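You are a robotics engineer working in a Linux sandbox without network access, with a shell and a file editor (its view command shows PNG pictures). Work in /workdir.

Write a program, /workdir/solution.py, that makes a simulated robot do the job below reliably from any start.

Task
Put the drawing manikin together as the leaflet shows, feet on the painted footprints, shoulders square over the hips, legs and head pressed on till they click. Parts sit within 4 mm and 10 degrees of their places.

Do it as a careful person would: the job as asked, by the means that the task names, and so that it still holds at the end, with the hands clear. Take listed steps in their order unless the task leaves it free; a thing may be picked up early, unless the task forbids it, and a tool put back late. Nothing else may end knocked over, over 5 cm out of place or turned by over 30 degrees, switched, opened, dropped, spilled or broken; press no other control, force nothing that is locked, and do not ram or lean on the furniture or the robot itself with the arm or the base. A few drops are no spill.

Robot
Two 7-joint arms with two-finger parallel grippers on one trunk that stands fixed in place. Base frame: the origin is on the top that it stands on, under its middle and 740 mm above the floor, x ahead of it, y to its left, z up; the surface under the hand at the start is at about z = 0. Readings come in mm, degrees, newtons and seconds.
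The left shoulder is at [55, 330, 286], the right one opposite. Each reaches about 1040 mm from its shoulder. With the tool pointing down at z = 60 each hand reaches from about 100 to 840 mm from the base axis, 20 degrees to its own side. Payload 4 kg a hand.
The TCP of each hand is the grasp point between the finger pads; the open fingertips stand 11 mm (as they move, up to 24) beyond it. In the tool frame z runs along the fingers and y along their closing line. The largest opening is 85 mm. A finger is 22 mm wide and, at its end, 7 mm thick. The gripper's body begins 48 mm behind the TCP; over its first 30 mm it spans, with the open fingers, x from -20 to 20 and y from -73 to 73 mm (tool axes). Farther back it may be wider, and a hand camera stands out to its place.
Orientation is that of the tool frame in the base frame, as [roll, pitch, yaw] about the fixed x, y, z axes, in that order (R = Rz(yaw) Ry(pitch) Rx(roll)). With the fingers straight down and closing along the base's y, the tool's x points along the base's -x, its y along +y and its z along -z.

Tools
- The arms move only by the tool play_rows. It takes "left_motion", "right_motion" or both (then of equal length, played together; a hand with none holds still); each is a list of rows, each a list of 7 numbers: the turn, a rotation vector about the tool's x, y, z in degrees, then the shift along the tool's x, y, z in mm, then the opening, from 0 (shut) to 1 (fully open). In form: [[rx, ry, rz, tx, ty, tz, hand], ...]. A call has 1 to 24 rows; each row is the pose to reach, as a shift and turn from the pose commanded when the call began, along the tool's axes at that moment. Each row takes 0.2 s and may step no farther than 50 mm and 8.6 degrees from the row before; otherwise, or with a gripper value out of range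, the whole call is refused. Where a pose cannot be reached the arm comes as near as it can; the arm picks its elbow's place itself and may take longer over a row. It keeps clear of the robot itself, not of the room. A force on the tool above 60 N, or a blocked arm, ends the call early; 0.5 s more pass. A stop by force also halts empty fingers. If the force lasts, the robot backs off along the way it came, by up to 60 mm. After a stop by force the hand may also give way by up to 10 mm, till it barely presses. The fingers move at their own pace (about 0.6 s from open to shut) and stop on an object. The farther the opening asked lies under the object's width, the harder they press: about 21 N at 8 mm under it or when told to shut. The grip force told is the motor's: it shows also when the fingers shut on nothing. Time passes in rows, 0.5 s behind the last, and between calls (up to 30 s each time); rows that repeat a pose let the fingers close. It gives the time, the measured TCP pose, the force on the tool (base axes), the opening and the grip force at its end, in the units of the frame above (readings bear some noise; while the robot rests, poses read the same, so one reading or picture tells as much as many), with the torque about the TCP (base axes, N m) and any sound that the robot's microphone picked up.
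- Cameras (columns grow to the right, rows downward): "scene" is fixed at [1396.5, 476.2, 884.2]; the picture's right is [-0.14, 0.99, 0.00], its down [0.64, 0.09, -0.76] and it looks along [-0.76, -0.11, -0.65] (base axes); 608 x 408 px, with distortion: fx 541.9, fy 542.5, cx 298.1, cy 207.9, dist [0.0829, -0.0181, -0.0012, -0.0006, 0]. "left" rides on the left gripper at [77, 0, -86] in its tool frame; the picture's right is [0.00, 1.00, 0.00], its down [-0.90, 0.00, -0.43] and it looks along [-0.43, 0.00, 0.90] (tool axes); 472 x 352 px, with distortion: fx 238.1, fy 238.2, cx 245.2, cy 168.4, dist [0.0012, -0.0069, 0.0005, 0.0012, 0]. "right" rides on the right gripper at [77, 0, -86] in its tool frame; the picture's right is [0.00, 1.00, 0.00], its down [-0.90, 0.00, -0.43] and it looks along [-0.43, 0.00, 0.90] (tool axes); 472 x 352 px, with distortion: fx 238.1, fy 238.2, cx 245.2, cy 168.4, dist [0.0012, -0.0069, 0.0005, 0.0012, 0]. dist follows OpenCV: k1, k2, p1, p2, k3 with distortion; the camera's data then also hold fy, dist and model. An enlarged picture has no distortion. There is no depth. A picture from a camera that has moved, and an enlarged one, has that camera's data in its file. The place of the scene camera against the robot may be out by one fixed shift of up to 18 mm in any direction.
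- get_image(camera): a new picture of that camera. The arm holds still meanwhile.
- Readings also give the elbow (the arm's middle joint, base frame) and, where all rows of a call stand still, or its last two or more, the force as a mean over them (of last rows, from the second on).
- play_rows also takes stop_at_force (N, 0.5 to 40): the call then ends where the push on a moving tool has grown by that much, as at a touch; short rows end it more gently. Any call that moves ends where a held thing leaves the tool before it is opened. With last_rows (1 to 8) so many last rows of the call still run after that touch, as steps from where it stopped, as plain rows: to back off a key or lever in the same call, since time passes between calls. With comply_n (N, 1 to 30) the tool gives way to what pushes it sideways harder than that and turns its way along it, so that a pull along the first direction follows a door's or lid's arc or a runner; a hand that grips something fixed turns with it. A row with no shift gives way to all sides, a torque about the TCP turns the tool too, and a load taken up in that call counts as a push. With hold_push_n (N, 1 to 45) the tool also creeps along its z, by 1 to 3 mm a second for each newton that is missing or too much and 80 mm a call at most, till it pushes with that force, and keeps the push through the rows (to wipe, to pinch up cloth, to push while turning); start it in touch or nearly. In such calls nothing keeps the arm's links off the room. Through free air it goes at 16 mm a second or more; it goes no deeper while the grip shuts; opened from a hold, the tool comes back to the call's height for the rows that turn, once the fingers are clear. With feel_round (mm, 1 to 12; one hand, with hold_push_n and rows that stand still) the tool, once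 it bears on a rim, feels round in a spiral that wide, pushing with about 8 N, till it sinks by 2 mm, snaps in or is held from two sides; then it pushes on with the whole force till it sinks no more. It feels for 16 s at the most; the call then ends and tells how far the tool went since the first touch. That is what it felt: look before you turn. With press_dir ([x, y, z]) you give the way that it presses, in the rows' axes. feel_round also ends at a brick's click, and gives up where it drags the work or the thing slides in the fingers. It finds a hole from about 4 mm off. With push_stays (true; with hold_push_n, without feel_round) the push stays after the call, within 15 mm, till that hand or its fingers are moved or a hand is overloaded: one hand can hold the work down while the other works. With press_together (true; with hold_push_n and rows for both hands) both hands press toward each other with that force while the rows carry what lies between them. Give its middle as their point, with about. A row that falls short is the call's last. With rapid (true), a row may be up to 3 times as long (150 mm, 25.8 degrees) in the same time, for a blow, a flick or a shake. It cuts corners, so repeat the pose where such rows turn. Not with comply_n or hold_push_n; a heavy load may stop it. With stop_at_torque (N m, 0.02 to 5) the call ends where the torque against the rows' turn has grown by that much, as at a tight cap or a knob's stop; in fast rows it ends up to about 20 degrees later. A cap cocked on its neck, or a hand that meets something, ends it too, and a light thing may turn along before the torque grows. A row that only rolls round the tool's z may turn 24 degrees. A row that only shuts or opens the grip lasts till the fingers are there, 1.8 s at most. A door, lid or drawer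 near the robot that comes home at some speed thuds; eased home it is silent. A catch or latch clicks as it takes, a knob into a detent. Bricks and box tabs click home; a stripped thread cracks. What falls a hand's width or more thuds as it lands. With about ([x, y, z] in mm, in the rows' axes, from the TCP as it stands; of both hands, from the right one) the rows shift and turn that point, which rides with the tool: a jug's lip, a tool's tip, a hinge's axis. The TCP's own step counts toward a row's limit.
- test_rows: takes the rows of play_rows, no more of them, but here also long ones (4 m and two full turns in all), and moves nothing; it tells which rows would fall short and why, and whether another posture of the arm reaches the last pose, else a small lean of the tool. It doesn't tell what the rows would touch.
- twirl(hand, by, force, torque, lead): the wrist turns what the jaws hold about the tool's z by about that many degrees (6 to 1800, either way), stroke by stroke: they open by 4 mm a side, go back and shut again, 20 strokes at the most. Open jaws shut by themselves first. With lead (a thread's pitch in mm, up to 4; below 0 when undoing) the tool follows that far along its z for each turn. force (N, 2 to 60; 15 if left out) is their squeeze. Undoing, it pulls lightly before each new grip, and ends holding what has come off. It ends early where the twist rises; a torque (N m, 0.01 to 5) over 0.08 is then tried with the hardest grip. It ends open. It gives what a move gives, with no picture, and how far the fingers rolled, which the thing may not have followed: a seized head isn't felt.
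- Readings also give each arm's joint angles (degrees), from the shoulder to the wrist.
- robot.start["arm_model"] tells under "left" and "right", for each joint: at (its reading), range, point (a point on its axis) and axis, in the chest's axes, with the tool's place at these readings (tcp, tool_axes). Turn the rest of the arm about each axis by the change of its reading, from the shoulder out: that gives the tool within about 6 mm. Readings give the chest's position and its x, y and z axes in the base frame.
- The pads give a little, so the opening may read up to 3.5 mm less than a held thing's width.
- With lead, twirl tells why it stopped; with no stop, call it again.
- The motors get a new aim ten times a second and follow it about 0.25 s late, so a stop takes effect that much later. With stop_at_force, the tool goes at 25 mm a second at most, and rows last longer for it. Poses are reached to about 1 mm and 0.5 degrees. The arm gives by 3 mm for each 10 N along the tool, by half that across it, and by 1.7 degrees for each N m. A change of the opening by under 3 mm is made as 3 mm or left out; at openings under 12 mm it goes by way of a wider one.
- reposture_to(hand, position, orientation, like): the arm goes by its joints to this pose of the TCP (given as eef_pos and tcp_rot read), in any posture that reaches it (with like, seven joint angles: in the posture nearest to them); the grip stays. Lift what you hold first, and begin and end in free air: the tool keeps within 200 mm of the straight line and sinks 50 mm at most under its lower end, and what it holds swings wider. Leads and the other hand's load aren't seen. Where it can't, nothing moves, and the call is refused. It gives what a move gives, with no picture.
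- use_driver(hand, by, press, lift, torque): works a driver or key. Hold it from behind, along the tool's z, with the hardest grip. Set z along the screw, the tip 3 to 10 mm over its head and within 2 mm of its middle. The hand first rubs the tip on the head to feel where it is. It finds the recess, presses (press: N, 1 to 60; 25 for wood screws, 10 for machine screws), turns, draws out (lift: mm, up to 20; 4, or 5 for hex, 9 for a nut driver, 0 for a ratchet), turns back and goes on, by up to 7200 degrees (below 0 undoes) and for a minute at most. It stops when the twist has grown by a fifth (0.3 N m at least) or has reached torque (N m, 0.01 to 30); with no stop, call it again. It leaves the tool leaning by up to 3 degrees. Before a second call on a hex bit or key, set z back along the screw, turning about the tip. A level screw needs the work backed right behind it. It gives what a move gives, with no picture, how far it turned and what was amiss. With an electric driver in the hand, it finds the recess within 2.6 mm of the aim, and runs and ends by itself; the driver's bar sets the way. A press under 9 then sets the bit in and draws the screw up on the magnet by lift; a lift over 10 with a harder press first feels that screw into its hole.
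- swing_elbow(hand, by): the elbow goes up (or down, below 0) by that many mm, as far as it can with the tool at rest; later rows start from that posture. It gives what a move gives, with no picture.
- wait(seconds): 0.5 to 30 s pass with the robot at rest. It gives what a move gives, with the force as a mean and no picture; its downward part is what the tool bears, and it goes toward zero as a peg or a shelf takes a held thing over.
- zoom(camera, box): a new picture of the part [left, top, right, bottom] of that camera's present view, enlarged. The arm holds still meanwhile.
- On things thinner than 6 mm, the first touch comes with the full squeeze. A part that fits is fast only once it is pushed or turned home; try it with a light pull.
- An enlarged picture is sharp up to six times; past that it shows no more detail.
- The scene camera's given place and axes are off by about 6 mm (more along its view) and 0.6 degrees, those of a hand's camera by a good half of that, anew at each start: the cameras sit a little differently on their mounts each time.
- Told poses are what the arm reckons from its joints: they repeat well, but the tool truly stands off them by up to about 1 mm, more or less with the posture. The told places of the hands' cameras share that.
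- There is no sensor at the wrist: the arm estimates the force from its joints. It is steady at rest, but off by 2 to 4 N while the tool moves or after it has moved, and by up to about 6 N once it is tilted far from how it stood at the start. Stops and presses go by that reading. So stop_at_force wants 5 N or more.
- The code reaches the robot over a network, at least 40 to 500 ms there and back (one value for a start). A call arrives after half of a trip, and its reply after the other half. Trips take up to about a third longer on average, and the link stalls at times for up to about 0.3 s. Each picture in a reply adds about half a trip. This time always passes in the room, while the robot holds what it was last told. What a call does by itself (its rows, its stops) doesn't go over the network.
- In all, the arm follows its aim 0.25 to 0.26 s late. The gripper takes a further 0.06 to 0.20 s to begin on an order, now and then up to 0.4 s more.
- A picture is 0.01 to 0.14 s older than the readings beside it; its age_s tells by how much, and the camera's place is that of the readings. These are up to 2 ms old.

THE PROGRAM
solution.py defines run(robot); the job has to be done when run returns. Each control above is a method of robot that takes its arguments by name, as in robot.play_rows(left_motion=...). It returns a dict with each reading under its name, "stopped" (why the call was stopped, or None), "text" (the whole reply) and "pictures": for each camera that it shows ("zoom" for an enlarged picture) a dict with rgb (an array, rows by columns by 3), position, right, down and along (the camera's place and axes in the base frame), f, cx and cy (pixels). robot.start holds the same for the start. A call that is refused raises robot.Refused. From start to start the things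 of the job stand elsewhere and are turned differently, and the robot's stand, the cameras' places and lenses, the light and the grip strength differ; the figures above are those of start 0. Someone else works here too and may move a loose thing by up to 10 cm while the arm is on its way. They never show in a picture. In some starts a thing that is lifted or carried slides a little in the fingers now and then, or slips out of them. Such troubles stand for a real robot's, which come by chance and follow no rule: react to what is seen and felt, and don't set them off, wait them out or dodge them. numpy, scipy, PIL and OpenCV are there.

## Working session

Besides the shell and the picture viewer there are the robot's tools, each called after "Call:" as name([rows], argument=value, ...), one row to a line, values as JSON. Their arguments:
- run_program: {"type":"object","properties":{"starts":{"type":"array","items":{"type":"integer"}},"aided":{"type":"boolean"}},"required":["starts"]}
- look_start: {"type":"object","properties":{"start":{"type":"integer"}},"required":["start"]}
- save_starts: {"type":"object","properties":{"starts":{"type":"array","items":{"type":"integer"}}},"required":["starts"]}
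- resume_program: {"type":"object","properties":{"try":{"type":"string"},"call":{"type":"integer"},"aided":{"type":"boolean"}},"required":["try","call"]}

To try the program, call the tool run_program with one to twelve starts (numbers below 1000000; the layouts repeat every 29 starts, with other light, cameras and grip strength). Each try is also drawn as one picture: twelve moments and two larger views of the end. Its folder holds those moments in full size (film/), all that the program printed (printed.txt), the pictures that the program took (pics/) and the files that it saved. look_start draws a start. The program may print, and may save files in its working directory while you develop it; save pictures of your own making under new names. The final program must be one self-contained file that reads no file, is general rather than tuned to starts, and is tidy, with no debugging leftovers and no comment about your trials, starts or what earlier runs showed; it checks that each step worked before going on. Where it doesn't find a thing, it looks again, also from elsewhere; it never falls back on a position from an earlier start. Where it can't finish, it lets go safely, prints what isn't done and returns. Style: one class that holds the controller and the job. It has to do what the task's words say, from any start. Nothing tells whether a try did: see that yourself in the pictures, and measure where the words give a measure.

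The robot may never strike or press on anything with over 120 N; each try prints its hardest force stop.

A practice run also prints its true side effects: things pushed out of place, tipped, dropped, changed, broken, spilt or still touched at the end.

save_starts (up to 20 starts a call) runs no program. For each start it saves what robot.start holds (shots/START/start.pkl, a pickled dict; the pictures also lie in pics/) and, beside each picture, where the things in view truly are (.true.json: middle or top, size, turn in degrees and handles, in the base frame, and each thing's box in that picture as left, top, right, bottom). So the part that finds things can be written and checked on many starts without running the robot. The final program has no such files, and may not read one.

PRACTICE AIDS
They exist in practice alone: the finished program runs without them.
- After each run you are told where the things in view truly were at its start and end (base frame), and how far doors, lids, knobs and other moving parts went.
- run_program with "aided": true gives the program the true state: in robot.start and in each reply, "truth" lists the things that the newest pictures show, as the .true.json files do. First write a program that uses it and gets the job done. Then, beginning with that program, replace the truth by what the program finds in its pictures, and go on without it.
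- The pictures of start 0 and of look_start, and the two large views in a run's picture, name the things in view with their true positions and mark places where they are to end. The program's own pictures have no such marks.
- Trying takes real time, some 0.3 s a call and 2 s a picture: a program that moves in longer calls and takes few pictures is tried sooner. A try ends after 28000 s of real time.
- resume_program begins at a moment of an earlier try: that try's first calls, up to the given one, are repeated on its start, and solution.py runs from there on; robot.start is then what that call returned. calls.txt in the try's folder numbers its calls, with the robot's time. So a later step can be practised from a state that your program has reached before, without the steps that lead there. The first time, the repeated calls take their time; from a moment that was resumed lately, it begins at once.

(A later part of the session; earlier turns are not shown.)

```bash
cd /workdir/runs; awk '/DROPPED/{p=1} p' 035_start0/detail.txt | cut -c1-200 | head -150
```

```text
Trying again: DROPPED on purpose.
 508.0 play l 9  [413.3 331.7 400.4] q [118 -33  75  85  33 102  82] F [ 1.7 -1.8 -2.1] w 39.9 0.1 
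 509.7 play l 2  [413.5 331.6 400.2] q [118 -33  76  85  33 102  82] F [ 1.9 -1.2 -1.8] w 85.1 0.2 
       fit measure_seat 88 ['chest'] [ 0.   0.6 -0.5] [-0.  -0.   0.2] 0.86
       fit inspect 88 ['arm'] [-0.1  0.2  0.3] [ 0.4 -0.6 10.5] 0.42
       fit inspect 88 ['arm'] [ 0.2  0.2 -5.9] [ 0.7 -0.9 10. ] 0.39
       fit measure_seat 89 ['chest'] [-0.1 -0.  -0.3] [-0.  0. -0.] 0.87
       fit inspect 89 ['arm'] [-0.1  0.2 -0.1] [ 0.1 -0.5 11.6] 0.45
       fit inspect 89 ['arm'] [ 0.2  0.2 -5.9] [ 0.9 -0.9 10.2] 0.41
===== grip arm 1 ('cost', 15, 'width', 18.8, 'at', array([20.5,  0. ,  5.3]), 'z', array([ 0., -0., -1.]), 'y', array([ 0., -1.,  0.]), 'tilt', 0) 3.7
 522.5 play l 3  [405.  317.8 334.2] q [118 -36  76  98  35  92  79] F [ 1.2 -0.3  0.7] w 32.3 0.0 
       fit confirm 90 ['arm'] [-0.1  0.4 -0. ] [0.2 0.4 0.4] 0.36
 528.7 play l 15 {'stop_at_force': 9} [405.2 318.2 263.1] q [120 -40  81 108  39  82  75] F [ 0.4 -1.4  0.5] w 32.3 0.1 
 530.2 play l 1  [405.3 318.3 263.4] q [120 -40  81 108  39  82  75] F [ 0.4 -1.6  0.6] w 0.0 17.5 
 531.7 play l 1  [405.3 318.3 263.4] q [120 -40  81 108  39  82  75] F [ 0.4 -1.3  0.6] w 32.7 0.0 
 533.4 play l 4  [405.4 318.4 334. ] q [118 -36  76  98  34  92  79] F [ 0.1 -0.5 -0.7] w 32.7 0.0 
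Trying again: the fingers missed the arm.
       fit measure_seat 91 ['chest'] [-0.6 -1.8  0. ] [-0.1  0.1 -3.8] 0.89
       fit inspect 91 ['arm'] [-0.1  0.1  0.3] [2.2 0.1 7.9] 0.32
       fit inspect 91 ['arm'] [-0.   0.1 -0.4] [1.1 0.8 6.8] 0.24
 538.3 play l 3  [378.6 296.5 399.7] q [115 -30  70  90  28 100  77] F [ 0.4 -1.1  0.1] w 32.7 0.3 
 540.0 play l 2  [378.7 296.5 399.6] q [115 -30  70  90  28 100  77] F [ 0.4 -1.   0.1] w 85.1 0.2 
       fit measure_seat 92 ['chest'] [ 0.   0.2 -0.1] [-0.1 -0.  -0.4] 0.87
       fit inspect 92 ['arm'] [-0.1  0.1  2.5] [2.8 0.  5.3] 0.26
       fit inspect 92 ['arm'] [-0.   0.1 -1. ] [ 1.7 -0.2  6.5] 0.25
 544.9 play l 3  [462.7 324.4 398.7] q [129 -35  85  77  36 104  84] F [-0.8 -0.7 -0.8] w 85.1 0.0 
       fit measure_seat 93 ['chest'] [ 0.7 -0.2 -0.2] [ 0.1 -0.  -0.2] 0.76
       fit inspect 93 ['arm'] [-0.   0.1 -1. ] [2.6 1.7 4.4] 0.14
       fit inspect 93 ['arm'] [-0.1  0.   0.4] [0.9 1.5 2.7] 0.11
 550.1 play l 3  [392.1 377.6 399.4] q [107 -34  70  88  33 102  87] F [ 0.8 -1.8  0.3] w 85.1 0.0 
       fit measure_seat 94 ['chest'] [-0.1  0.6  0.3] [0.1 0.  0.4] 0.83
       fit inspect 94 ['arm'] [ 0.   0.  -0.3] [ 0.3 -0.1  0.8] 0.1
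       fit inspect 94 ['arm'] [-0.   0.   0.6] [0.1 0.6 0.5] 0.1
 554.6 play l 7  [612.4 315.1 291.9] q [150 -52 101  62  52  98  88] F [-0.9  0.  -1.2] w 85.1 0.0 
       identify 96 [ 347. -109.   29.] ['head'] -> ('head', array([ 349.7, -108.1,   30.1]), [0.0, 0.0, 1.0], 1.93) 0.2
       identify 97 [140.  92.  16.] ['neck'] -> ('neck', array([140.8,  92. ,  15.9]), [-0.0, -0.0, 1.0], 1.98) 0.1
       identify 98 [ 229. -109.   20.] [] -> ('arm', array([ 241.5, -108.8,   25.6]), [0.99, 0.0, 0.14], 1.76) 3.4
Trying again: the arm has not stayed on its seat.
===== grip arm 1 ('cost', 291, 'width', 16, 'at', array([ 36.3,   4.3, -26. ]), 'z', array([-1. , -0.3, -0. ]), 'y', array([ 0.3, -1. ,  0. ]), 'tilt', 17) 4.1
 567.6 play l 6  [682.8 427.2 136.9] q [157 -68 113  53  72  97 112] F [-0.4 -0.6 -0.8] w 30.0 0.1 
       identify 100 [ 234. -109.   25.] ['arm'] -> ('arm', array([ 241.5, -108.4,   25.6]), [0.99, 0.02, 0.14], 1.69) 3.0
       identify 101 [199. -70.  20.] [] -> None 0.3
       identify 102 [287. -70.  20.] [] -> None 0.3
       fit confirm 103 ['arm'] [0.1 0.1 0. ] [-0.1 -0.2  0. ] 0.88
===== grip arm 1 ('cost', 254, 'width', 18.8, 'at', array([36.1,  4.6, -4. ]), 'z', array([-1. , -0.3, -0. ]), 'y', array([ 0.3, -1. ,  0. ]), 'tilt', 17) 9.8
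 585.5 play l 3  [728.6 417.2 113.7] q [165 -74 115  36  75  98 120] F [-0.1 -0.9  0.3] w 30.0 0.0 
 586.8 play l 2  [728.7 417.7 113.9] q [165 -74 115  36  75  98 120] F [ 0.  -0.8 -0.1] w 32.7 0.0 
       fit confirm 104 ['arm'] [0.  0.1 1.1] [ 0.1 -1.6 -0.1] 0.82
 593.7 play l 14 {'stop_at_force': 9} [723.  436.6  48.1] q [160 -77 117  45  75  90 115] F [ 0.1 -0.5  0.9] w 32.7 0.0 
 595.2 play l 1  [723.  436.2  48.1] q [160 -77 117  45  75  90 115] F [ 0.2 -0.4  1.3] w 18.2 20.8 
 600.1 play l 20 {'stop_at_force': 7} [722.5 435.9  85.1] q [160 -74 116  44  74  93 116] F [ 0.   0.  -1.7] w 18.2 21.0 
 615.3 play l 8  [663.3 435.  309.5] q [159 -57 110  39  70 112 124] F [-0.3 -0.9 -3.1] w 18.2 20.5 
 618.6 repo l 0  [465.8 311.1 436.4] q [118 -42  64  81  39  97 106] F [ 1.9 -0.2 -1. ] w 18.2 20.8 
 621.9 repo l 0  [162.7 243.7 313.8] q [ 75 -28  17 124   8  83  90] F [ 1.  -1.7  0.2] w 18.2 20.7 
 624.3 repo l 0  [151.5 236.1 315.1] q [ 45 -26   0 123   0  82  80] F [ 1.5 -0.3 -0.4] w 18.2 21.0 
 626.8 repo l 0  [154.3 166.3 320.1] q [ 12 -26 -31 119 -10  77  67] F [ 0.5  0.4 -0.5] w 18.2 20.7 
 629.6 repo l 0  [174.8  93.1 285.6] q [-23 -26 -64 115 -19  72  54] F [-0.3  1.4 -0.1] w 18.2 21.0 
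 632.3 repo l 0  [210.9  30.2 222.9] q [-60 -29 -96 112 -32  68  45] F [-1.   0.8  0. ] w 18.2 20.7 
 634.8 repo l 0  [178.   43.6 230.2] q [ -79  -20 -127  106  -17   74   38] F [ 0.1 -0.3 -1.8] w 18.2 20.8 
 637.8 repo l 0  [287.4 225.3 241.9] q [ -92  -29 -138  112   22   78   36] F [-0.7 -1.1 -0.2] w 18.2 20.6 
 640.9 repo l 0  [424.9 270.6 308.1] q [-107  -36 -153  119   62   78   30] F [ 1.7 -1.  -0.6] w 18.2 20.9 
 644.2 play l 12  [419.5 276.4 305.7] q [-102  -44 -148  121   62   78   27] F [ 2.7 -2.1 -0.4] w 18.2 21.4 
 648.0 repo l 0  [419.5 276.3 305.7] q [-106  -43 -153  121   64   81   25] F [ 1.4 -1.3 -0.4] w 18.2 21.1 
 649.3 play l 2  [420.7 277.3 305.3] q [-105  -43 -151  121   63   80   26] F [ 1.4 -1.3  0. ] w 18.2 21.3 
 653.2 repo l 0  [420.  276.4 305.3] q [-106  -43 -152  121   63   80   25] F [ 1.7 -1.7 -0.1] w 18.2 20.8 
 654.5 play l 2  [420.3 276.7 305.7] q [-105  -43 -151  121   63   80   26] F [ 1.2 -1.6 -0.4] w 18.2 20.5 
 658.3 repo l 0  [420.4 276.8 306. ] q [-106  -43 -152  121   63   80   25] F [ 1.5 -1.7 -0.3] w 18.2 20.9 
 659.6 play l 2  [419.4 276.1 304.4] q [-104  -44 -151  121   63   79   26] F [ 1.9 -1.2  0.6] w 18.2 20.9 
Trying again: the arm finds no way there.
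 663.2 repo l 0  [420.4 276.3 305.8] q [-106  -43 -153  121   64   81   25] F [ 0.8 -1.4 -0.2] w 18.2 20.6 
 664.5 play l 2  [419.5 276.6 305.3] q [-104  -44 -151  121   63   79   26] F [ 0.4 -1.2  0.1] w 18.2 20.8 
 668.1 repo l 0  [419.6 276.6 305.5] q [-106  -43 -152  121   63   80   25] F [ 0.3 -1.6 -0.3] w 18.2 20.8 
 669.4 play l 2  [420.6 276.7 305. ] q [-105  -43 -151  121   63   79   26] F [ 0.6 -1.7 -0.7] w 18.2 20.4 
 672.8 repo l 0  [420.6 276.7 305.3] q [-106  -43 -152  121   64   80   25] F [ 0.5 -1.3 -0.3] w 18.2 21.1 
 674.1 play l 2  [419.5 276.5 305.2] q [-105  -43 -151  121   63   80   26] F [ 1.4 -2.3 -1.2] w 18.2 20.7 
 677.7 repo l 0  [419.7 276.5 305.8] q [-106  -43 -152  121   63   81   25] F [ 1.4 -2.2 -0.8] w 18.2 21.5 
 679.0 play l 2  [420.7 276.9 304.9] q [-105  -43 -151  121   63   80   26] F [ 2.  -1.5  0. ] w 18.2 21.6 
Trying again: the arm finds no way there.
 682.9 repo l 0  [419.8 276.4 305.8] q [-106  -43 -152  121   63   80   25] F [ 2.1 -0.6 -0.4] w 18.2 20.5 
 684.2 play l 2  [420.2 276.9 305.4] q [-105  -43 -151  121   63   80   26] F [ 2.  -0.6 -0.8] w 18.2 21.1 
 687.7 repo l 0  [420.2 276.7 305.5] q [-106  -43 -152  121   64   80   25] F [ 2.  -1.1 -0.6] w 18.2 20.6 
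 691.3 repo l 0  [420.2 276.9 305.4] q [-106  -43 -152  121   64   80   25] F [ 2.1 -1.1 -0.7] w 18.2 21.1 
 692.6 play l 2  [420.2 276.4 305.6] q [-105  -43 -151  121   63   80   26] F [ 1.8 -1.  -0.3] w 18.2 21.1 
 696.2 repo l 0  [420.2 276.3 305.7] q [-106  -43 -152  121   63   80   25] F [ 1.3 -0.6 -0.1] w 18.2 20.2 
 697.5 play l 2  [420.4 276.8 305.1] q [-105  -43 -151  121   63   80   26] F [ 1.2 -1.2  0.5] w 18.2 20.8 
Trying again: the arm finds no way there.
 702.3 play l 16  [389.6 201.6  76. ] q [-133  -37 -152  110   -4   47  116] F [-0.5 -1.3  0.6] w 18.2 20.5 
 705.9 play l 11 {'stop_at_force': 6} [390.6 200.   47.3] q [-134  -41 -154  111   -5   43  116] F [ 0.7 -1.   2. ] w 18.2 20.2 ["stopped in row 11 (left hand): the force on the tool changed by as muc
 707.2 play l 1  [390.5 200.   47.3] q [-134  -41 -154  111   -5   43  116] F [ 0.4 -1.   1.4] w 25.1 0.0 
 708.9 play l 4  [395.9 184.9  99.8] q [-131  -36 -152  107   -4   52  115] F [ 0.8  0.  -1.7] w 25.1 0.1 
 714.2 play l 21  [492.4 235.1 221. ] q [-125  -43 -106   89  -34   79  -10] F [-1.  -0.7 -1.5] w 25.1 0.1 
 719.0 play l 20  [578.8 280.2 329.9] q [-144  -51  -88   61  -55  108 -148] F [-0.5 -1.7 -0.8] w 25.1 0.0 
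===== grip arm 36 ('cost', 219, 'width', 13, 'at', array([ 33.4,   0.3, -58.5]), 'z', array([-1. , -0. , -0.3]), 'y', array([ 0., -1.,  0.]), 'tilt', 7) 2.3
 729.4 play r 5  [ 400.1 -281.1  440. ] q [ 56   5  55  79  -4  98 -92] F [0.5 0.9 0.5] w 27.0 0.1 
 732.6 repo r 0  [ 455.4 -211.8  415.9] q [ 48  15  35  72   1  95 -49] F [0.  0.  0.4] w 27.0 0.0 
 735.9 repo r 0  [ 500.7 -134.5  365.8] q [41 25 17 66  5 92 -4] F [1.1 0.2 0.8] w 27.0 0.1 
 739.2 repo r 0  [533.1 -57.3 304.4] q [34 35 -2 59 10 88 39] F [-0.5  0.3  1.1] w 27.0 0.1 
 742.5 repo r 0  [552.   15.3 249.4] q [ 28  45 -18  52  13  85  84] F [ 0.5 -0.3  1.9] w 27.0 0.1 
 745.0 repo r 0  [470.5  78.1 169.5] q [ 30  53 -38  58  29  84 113] F [2.3 0.1 1.1] w 27.0 0.0 
 747.6 repo r 0  [386.  140.5 121.9] q [ 33  61 -56  63  44  83 142] F [1.5 0.4 2.4] w 27.0 0.1 
 748.9 play r 2  [385.6 139.8 122.1] q [ 32  61 -56  63  44  83 142] F [ 1.3 -0.4  1.1] w 27.0 0.0 
       identify 106 [-168.  -40.   26.] ['arm'] -> ('arm', array([-159.5,  -38.3,   25.8]), [0.98, 0.0, 0.18], 1.72) 2.7
       fit confirm 107 ['arm'] [-0.  0.  0.] [-0.2 -0.3 -0.1] 0.86
===== grip arm 36 ('cost', 210, 'width', 13, 'at', array([ 36.3,   0.2, -57.8]), 'z', array([-1. , -0. , -0.3]), 'y', array([ 0., -1.,  0.]), 'tilt', 4) 1.6
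Trying again: the hand can't get at the arm.
===== grip arm 36 ('cost', 270, 'width', 13, 'at', array([ 36.3,   0.2, -57.8]), 'z', array([-1. , -0. , -0.3]), 'y', array([ 0., -1.,  0.]), 'tilt', 4) 1.7
 761.6 repo r 0  [381.8 139.  123.1] q [ 28  70 -79  67  64  92 131] F [0.8 0.4 1. ] w 27.0 0.1 
 762.9 play r 2  [382.3 139.4 122.9] q [ 27  70 -79  68  64  91 130] F [0.6 0.5 0.9] w 27.0 0.0 
       identify 109 [-167.  -38.   24.] ['arm'] -> ('arm', array([-159.7,  -38.4,   25.7]), [0.98, -0.01, 0.18], 1.68) 3.9
       fit confirm 110 ['arm'] [0.  0.1 0. ] [-0.1 -0.1 -0. ] 0.88
===== grip arm 36 ('cost', 267, 'width', 13, 'at', array([ 36.3,  -0.1, -57.8]), 'z', array([-1. ,  0. , -0.3]), 'y', array([-0., -1.,  0.]), 'tilt', 5) 1.8
 772.2 play r 3  [351.5 172.7 107.2] q [ 33  72 -77  64  64  90 128] F [1.4 0.8 1.4] w 27.0 0.0 
       fit confirm 111 ['arm'] [ 0.2  0.5 -0.9] [0.7 0.2 0. ] 0.8
 781.7 play r 15 {'stop_at_force': 9} [347.5 168.8  37.8] q [ 31  76 -75  70  68  83 125] F [1.5 0.8 1.5] w 27.0 0.2 
 783.1 play r 1  [347.6 168.9  38.3] q [ 31  76 -75  70  68  83 125] F [1.4 0.4 1.6] w 13.3 21.1 
 788.0 play r 20 {'stop_at_force': 7} [347.8 169.6  73.8] q [ 31  74 -77  68  66  86 126] F [ 1.2  0.6 -1.2] w 13.3 20.6 
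 795.4 play r 4  [350.8 167.3  75. ] q [ 31  74 -77  67  66  87 127] F [0.5 0.2 0. ] w 13.3 20.2 
 798.7 repo r 0  [559.6 -48.  144.1] q [  1  64 -74  71  60  84  83] F [-0.5  0.7  0.8] w 13.3 20.7 
 801.1 repo r 0  [537.9 -21.7 141.4] q [ 24  58 -57  88  84  91  61] F [-0.4  0.4  0.1] w 13.3 20.9 
 803.5 repo r 0  [482.7  99.8 228.7] q [ 46  55 -44 105 112  99  36] F [ 0.2 -0.1 -1.4] w 13.3 20.7 
 804.8 play r 2  [482.8  99.6 228.3] q [ 46  55 -44 105 112  99  36] F [ 0.1 -0.2 -1. ] w 13.3 20.2 
===== grip arm 1 ('cost', 97, 'width', 18.8, 'at', array([22.9,  0. ,  5. ]), 'z', array([-0.3, -0. , -1. ]), 'y', array([-0.,  1.,  0.]), 'tilt', 9) 3.8
 822.9 play l 24  [494.3 144.  371.5] q [-136  -36 -124   56  -30  110    0] F [1.4 0.5 1.2] w 25.1 0.0 
 824.5 play l 2  [494.5 143.8 372. ] q [-137  -36 -124   56  -30  110    0] F [1.2 0.2 0.7] w 33.1 0.1 
       fit confirm 114 ['arm'] [ 1.8  0.2 -1.1] [-0.9  6.8 -5.5] 0.9
===== grip arm 1 ('cost', 86, 'width', 18.8, 'at', array([27.1,  0.3,  7.5]), 'z', array([-0.5, -0. , -0.9]), 'y', array([-0.,  1.,  0.]), 'tilt', 1) 1.7
 830.4 play l 3  [533.3  99.4 357.7] q [-133  -38 -124   54  -31  101   -1] F [ 0.4 -0.4 -0.2] w 33.1 0.0 
       fit confirm 115 ['arm'] [-0.4 -0.3 -1.5] [-0.  -0.1  0.1] 0.83
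 835.3 play l 16 {'stop_at_force': 9} [531.   99.  287.3] q [-130  -39 -125   67  -31   89    1] F [ 0.9 -0.2  0.5] w 33.1 0.2 
 836.6 play l 1  [530.9  99.  287.3] q [-130  -39 -125   67  -31   89    1] F [ 0.5 -0.4  0.6] w 18.6 20.8 
 838.1 play r 1  [482.7  99.7 228.3] q [ 46  55 -44 105 112  99  36] F [ 0.   0.  -0.6] w 20.9 0.0 
 839.8 play r 4  [429.3 100.3 242. ] q [ 54  51 -41 108 104 100  33] F [ 0.6 -0.4 -0.7] w 20.9 0.1 
 843.3 play r 11  [ 397.6 -279.   331.3] q [ -51   36 -101   96   36   91  129] F [ 0.6  0.7 -0.2] w 20.9 0.0 
 848.2 play l 20 {'stop_at_force': 7} [531.4  98.8 323. ] q [-131  -38 -124   61  -31   95    0] F [ 1.2 -0.7 -1.4] w 18.6 20.8 
 851.1 play l 8  [409.8 271.7 316.7] q [-74 -30 -73 112 -10  56 -42] F [ 1.3 -2.7 -0.9] w 18.6 20.3 
       fit measure_seat 117 ['chest'] [ 0.1 -1.4  0.1] [-0.1 -0.   0.1] 0.81
 854.0 play l 3  [384.4 309.6 302.5] q [-69 -28 -66 118  -8  52 -39] F [ 1.1 -1.1 -0.8] w 18.6 21.0 
       fit measure_seat 119 ['chest'] [0.2 0.7 1.4] [-0.  -0.   0.3] 0.78
       fit measure_seat 119 ['chest'] [-0.   0.1 -0. ] [ 0.  -0.  -0.8] 0.86
 859.3 play l 6 {'stop_at_force': 8} [393.9 317.4 282.5] q [-75 -27 -71 120  -8  47 -39] F [-0.5 -2.2  1.6] w 18.6 20.3 
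 861.8 play l 8 {'stop_at_force': 7} [393.5 317.5 267. ] q [-76 -27 -74 123  -9  44 -39] F [-0.3  0.4  2.1] w 18.6 20.8 
 863.5 play l 1  [393.5 317.4 266.9] q [-76 -27 -74 123  -9  44 -39] F [-0.3  0.6  2.1] w 25.1 0.1 
 865.2 play l 4  [373.7 299.3 315. ] q [-65 -29 -62 117  -8  55 -40] F [ 1.2 -1.2 -1. ] w 25.1 0.1 
       fit measure_seat 120 ['chest'] [ 0.8 -0.1 -0.7] [-0.  -0.1  0.4] 0.79
       fit inspect 120 ['arm'] [ 0.  -0.1 -1.6] [0.3 0.3 0.1] 0.92
===== grip neck 72 ('cost', 72, 'width', 15, 'at', array([-0. ,  0. , 25.9]), 'z', array([ 0., -0., -1.]), 'y', array([ 1. , -0.3,  0. ]), 'tilt', 0) 2.3
 877.7 play l 5  [373.8 300.4 439.4] q [-60 -27 -52  97  -4  76 -37] F [ 1.3 -1.6 -0.7] w 25.1 0.0 
 881.0 repo l 0  [416.4 372.5 409.5] q [-110  -30  -73   87  -18   87  -26] F [-1.1 -1.9  0.2] w 25.1 0.1 
 884.3 repo l 0  [441.7 502.  369.5] q [-160  -34  -93   76  -34  100  -13] F [ 0.5 -1.4  0.9] w 25.1 0.1 
 886.9 play l 9  [442.3 502.3 121.2] q [-163  -50 -106  106  -53   68    3] F [ 0.3 -0.7  0.3] w 25.1 0.0 
```

View /workdir/runs/035_start0/film.png

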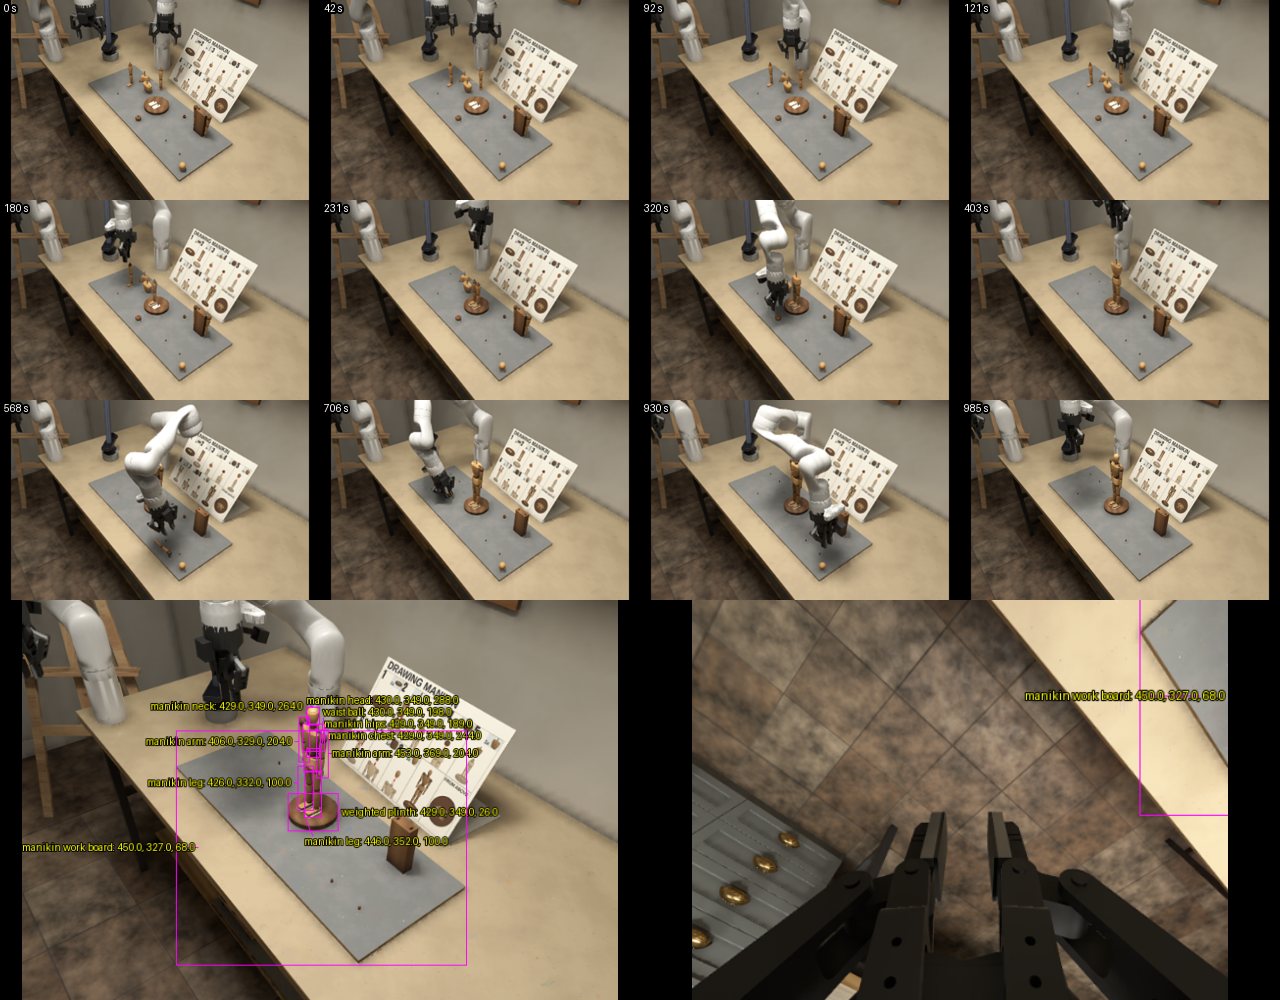

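```bash
cd /workdir/runs; grep -nE "measure_seat|Trying|inspect|=====|stopped|heard" 035_start5/detail.txt | cut -c1-210 | head -70
```

```text
37:===== grip leg 2 ('cost', 47, 'width', 22.7, 'at', array([ -0. ,  -0. , 119.1]), 'z', array([ 0.,  0., -1.]), 'y', array([0., 1., 0.]), 'tilt', 0) 3.5
43:===== grip leg 2 ('cost', 45, 'width', 22.7, 'at', array([ -0. ,  -0. , 119.1]), 'z', array([ 0.,  0., -1.]), 'y', array([0., 1., 0.]), 'tilt', 0) 2.9
51:       fit measure_seat 46 ['plinth'] [-1.3  2.3 -0.2] [ 0.   0.  -0.1] 0.96
53:       fit measure_seat 48 ['plinth'] [ 0.1 -0.  -0. ] [-0.1 -0.1 -0.2] 0.87
54:       fit measure_seat 48 ['plinth'] [ 0.4 -0.2 -0. ] [-0. -0. -0.] 0.97
56: 157.7 play r 9 {'stop_at_force': 7} [ 437.6 -358.9  150.4] q [144 -25 142 114  20  47 -58] F [-1.   0.1  0.7] w 22.6 24.6 ["stopped in row 9 (right hand): the force on the tool changed by as much as was ask
57: 159.3 play r 5 {'hold_push_n': 22} [ 439.9 -359.3  145.1] q [144 -25 142 115  21  46 -59] F [-1.6 -0.5 17.1] w 22.6 25.6 ['heard: snap']
60:       fit measure_seat 49 ['plinth'] [-0.5 -0.4  0.1] [ 0.  -0.   0.3] 0.96
61:       fit inspect 49 ['leg'] [-0.1 -0.1  1.4] [ 0.4 -0.  -6.5] 0.82
62:===== grip leg 1 ('cost', 14, 'width', 22.7, 'at', array([ -0. ,  -0. , 119.1]), 'z', array([ 0.,  0., -1.]), 'y', array([0., 1., 0.]), 'tilt', 0) 1.5
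71:       fit measure_seat 51 ['plinth'] [ 0.4  4.5 -0.1] [0.  0.  1.8] 0.84
72:       fit inspect 51 ['leg'] [-0.2 -0.8  2. ] [ 0.7 -0.3 -2. ] 0.77
73:===== grip leg 1 ('cost', 28, 'width', 22.7, 'at', array([ -0. ,  -0. , 119.1]), 'z', array([ 0.,  0., -1.]), 'y', array([0.5, 0.9, 0. ]), 'tilt', 0) 2.3
80:===== grip leg 1 ('cost', 23, 'width', 22.7, 'at', array([ -0. ,  -0. , 119.1]), 'z', array([ 0.,  0., -1.]), 'y', array([0.5, 0.9, 0. ]), 'tilt', 0) 1.9
87:       fit measure_seat 59 ['plinth'] [ 0.7  0.7 -0. ] [-0.  -0.   1.6] 0.81
89:       fit measure_seat 61 ['plinth'] [-0.1  0.7  0.1] [0.  0.  3.3] 0.93
90:       fit measure_seat 61 ['plinth'] [-0.1 -0.1 -0. ] [ 0.  -0.  -0.4] 0.94
92: 223.3 play r 9 {'stop_at_force': 7} [ 413.9 -343.7  151. ] q [145 -22 142 118  19  46 -83] F [-1.9  0.4 -0.4] w 22.6 24.6 ["stopped in row 9 (right hand): the force on the tool changed by as much as was ask
93: 224.9 play r 5 {'hold_push_n': 22} [ 414.8 -343.5  144.3] q [146 -23 142 119  20  44 -84] F [-3.5  0.  15.2] w 22.6 25.2 ['heard: snap']
96:       fit measure_seat 62 ['plinth'] [-0.6 -0.3  0.1] [-0.   0.  -0.9] 0.97
97:       fit inspect 62 ['leg'] [0.  0.  1.5] [ 0.3 -0.3  0.2] 0.82
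98:===== grip hips 2 ('cost', 83, 'width', 32, 'at', array([ 4.5, -0. , 26.9]), 'z', array([-0.3,  0. , -1. ]), 'y', array([0., 1., 0.]), 'tilt', 15) 0.8
103:===== grip hips 2 ('cost', 70, 'width', 32, 'at', array([ 4.5, -0. , 26.9]), 'z', array([-0.3,  0. , -1. ]), 'y', array([0., 1., 0.]), 'tilt', 15) 0.4
113:       fit measure_seat 68 ['leg', 'leg'] [ 0.3 -0.6  0.2] [0.3 0.1 1.2] 0.61
115:       fit measure_seat 70 ['leg', 'leg'] [-0.1 -0.1  0.4] [-0.   0.1  0.1] 0.39
116:       fit measure_seat 70 ['leg', 'leg'] [-0.9 -0.2 -0. ] [-0.   0.  -0.4] 0.42
117:Trying again: the seat of the hips is not where it was.
124:       fit measure_seat 72 ['leg', 'leg'] [ 0.3 -1.   0.2] [-0.4 -0.1  0.2] 0.65
126:       fit measure_seat 74 ['leg', 'leg'] [ 0.  -0.   0.3] [-0.  -0.  -0.1] 0.67
127:       fit measure_seat 74 ['leg', 'leg'] [-0.  -0.1  0. ] [-0.   0.   0.1] 0.66
132:       fit measure_seat 75 ['leg', 'leg'] [-0.1 -0.5  0. ] [-0.  -0.  -0.2] 1.0
133:       fit inspect 75 ['hips'] [-0.1  0.5 -1. ] [-0.3 -0.2  0.9] 0.85
134:===== grip ball 48 ('cost', 32, 'width', 27.5, 'at', array([-0. , -0. , 25.8]), 'z', array([ 0.,  0., -1.]), 'y', array([0.7, 0.7, 0. ]), 'tilt', 0) 1.8
142:===== grip ball 48 ('cost', 27, 'width', 27.5, 'at', array([-0. , -0. , 25.8]), 'z', array([ 0.,  0., -1.]), 'y', array([0.7, 0.7, 0. ]), 'tilt', 0) 1.6
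149:       fit measure_seat 82 ['hips'] [ 1.2  0.6 -0.5] [-0.   0.   0.5] 0.76
151:       fit measure_seat 84 ['hips'] [-0.7 -0.2 -0.9] [ 0.1 -0.1 -0.4] 0.74
152:       fit measure_seat 84 ['hips'] [-0.1  0.   0. ] [-0.  -0.  -0.2] 0.73
157:       fit measure_seat 85 ['hips'] [-0.3  0.3  0.2] [-0.  -0.1  0.3] 0.8
158:       fit inspect 85 ['ball'] [0.1 0.  0.5] [-0.2  0.2  0.3] 0.83
159:===== grip chest 2 ('cost', 49, 'width', 33.8, 'at', array([-0. , -0. , 48.3]), 'z', array([ 0.,  0., -1.]), 'y', array([0., 1., 0.]), 'tilt', 0) 0.5
165:===== grip chest 2 ('cost', 33, 'width', 33.8, 'at', array([-0. , -0. , 48.3]), 'z', array([ 0.,  0., -1.]), 'y', array([0., 1., 0.]), 'tilt', 0) 0.3
172:       fit measure_seat 92 ['hips', 'ball'] [ 0.  -0.3  0.3] [-0.   0.1  0. ] 0.79
174:       fit measure_seat 94 ['hips', 'ball'] [0.1 0.1 0.2] [-0.   0.1  0.1] 0.79
175:       fit measure_seat 94 ['hips', 'ball'] [ 0.  0. -0.] [-0.   0.   0.1] 0.78
180:       fit measure_seat 95 ['hips', 'ball'] [-0.3 -0.2  0. ] [-0.  -0.   0.2] 0.62
181:       fit inspect 95 ['chest'] [ 0.1 -0.2 -0.8] [-0.2 -0.1 -0.5] 0.82
182:===== grip arm 2 ('cost', 103, 'width', 18.8, 'at', array([20.5,  0. , 14.3]), 'z', array([ 0., -0., -1.]), 'y', array([ 0., -1.,  0.]), 'tilt', 3) 4.3
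190:===== grip arm 2 ('cost', 76, 'width', 18.8, 'at', array([24.5,  0. ,  5.3]), 'z', array([ 0., -0., -1.]), 'y', array([ 0., -1.,  0.]), 'tilt', 3) 3.0
196: 439.0 play r 9  [ 185.7 -175.2  177.2] q [-46 -30 -68 136 -31  58 132] F [-0.4 -0.7 -4.4] w 0.0 20.3 ['stopped in row 1 (right hand): the held thing left the tool; the commanded pose is now the measured on
197:Trying again: the arm has left the fingers.
202:       fit measure_seat 99 ['chest'] [ 0.  -0.8 -0.7] [-0.  -0.1 -0.1] 0.93
203:       fit inspect 99 ['arm'] [ 0.   0.  -0.2] [ 0.4 -0.6  1.4] 0.06
204:       fit inspect 99 ['arm'] [ 0.   0.  -0.1] [ 0.9 -0.1  1.7] 0.1
205:       fit measure_seat 100 ['chest'] [ 0.2 -0.  -0.3] [ 0. -0.  0.] 0.89
206:       fit inspect 100 ['arm'] [ 0.   0.  -0.2] [ 0.1 -0.   1. ] 0.05
207:       fit inspect 100 ['arm'] [-0.1  0.  -5.5] [ 0.1 -0.1  0.6] 0.1
212:===== grip arm 2 ('cost', 57, 'width', 18.8, 'at', array([20.5, -0. , 14.3]), 'z', array([ 0.,  0., -1.]), 'y', array([0., 1., 0.]), 'tilt', 3) 3.1
223:Trying again: the arm finds no way there.
224:===== grip arm 2 ('cost', 86, 'width', 18.8, 'at', array([20.5,  0. , 14.3]), 'z', array([ 0., -0., -1.]), 'y', array([ 0., -1.,  0.]), 'tilt', 3) 4.1
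234:===== grip arm 2 ('cost', 49, 'width', 18.8, 'at', array([20.5,  0. , 12.3]), 'z', array([ 0., -0., -1.]), 'y', array([ 0., -1.,  0.]), 'tilt', 3) 3.4
246:       fit measure_seat 112 ['chest'] [ 0.6  0.6 -0.8] [-0.  -0.1  0.1] 0.81
250:       fit measure_seat 114 ['chest'] [-1.5  0.2  0. ] [0.  0.  0.8] 0.34
251:       fit measure_seat 114 ['chest'] [-1.3 -0.   0.1] [-0.   0.   0.3] 0.95
253: 571.7 play r 8 {'stop_at_force': 7} [ 394.5 -324.3  279. ] q [-116  -15 -102  106  -15   69  164] F [ 0.6 -0.3 -0.7] w 18.9 25.2 ["stopped in row 5 (right hand): the force on the tool changed by as much as
254: 580.8 play r 2 {'hold_push_n': 11, 'feel_round': 4} [ 387.8 -323.   263.6] q [-115  -16 -101  109  -15   66  164] F [-1.   1.8  1.2] w 18.9 24.6 ['the right tool went since the first touch: [-6.7, 2.0, -5.
257:       fit measure_seat 115 ['chest'] [0.4 0.4 0.6] [ 0.   0.1 -0.6] 0.71
258:       fit inspect 115 ['arm'] [ 0.1  0.  -2.8] [-0.1  0.9 -0.1] 0.45
259:       fit inspect 115 ['arm'] [  0.2   0.  -12.6] [ 0.2  0.1 -0.1] 0.45
260:===== grip arm 1 ('cost', 129, 'width', 18.8, 'at', array([24.4, -1. , 12.3]), 'z', array([-0., -0., -1.]), 'y', array([-0.3, -1. ,  0. ]), 'tilt', 4) 5.0
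267:Trying again: the arm is not where it was.
```

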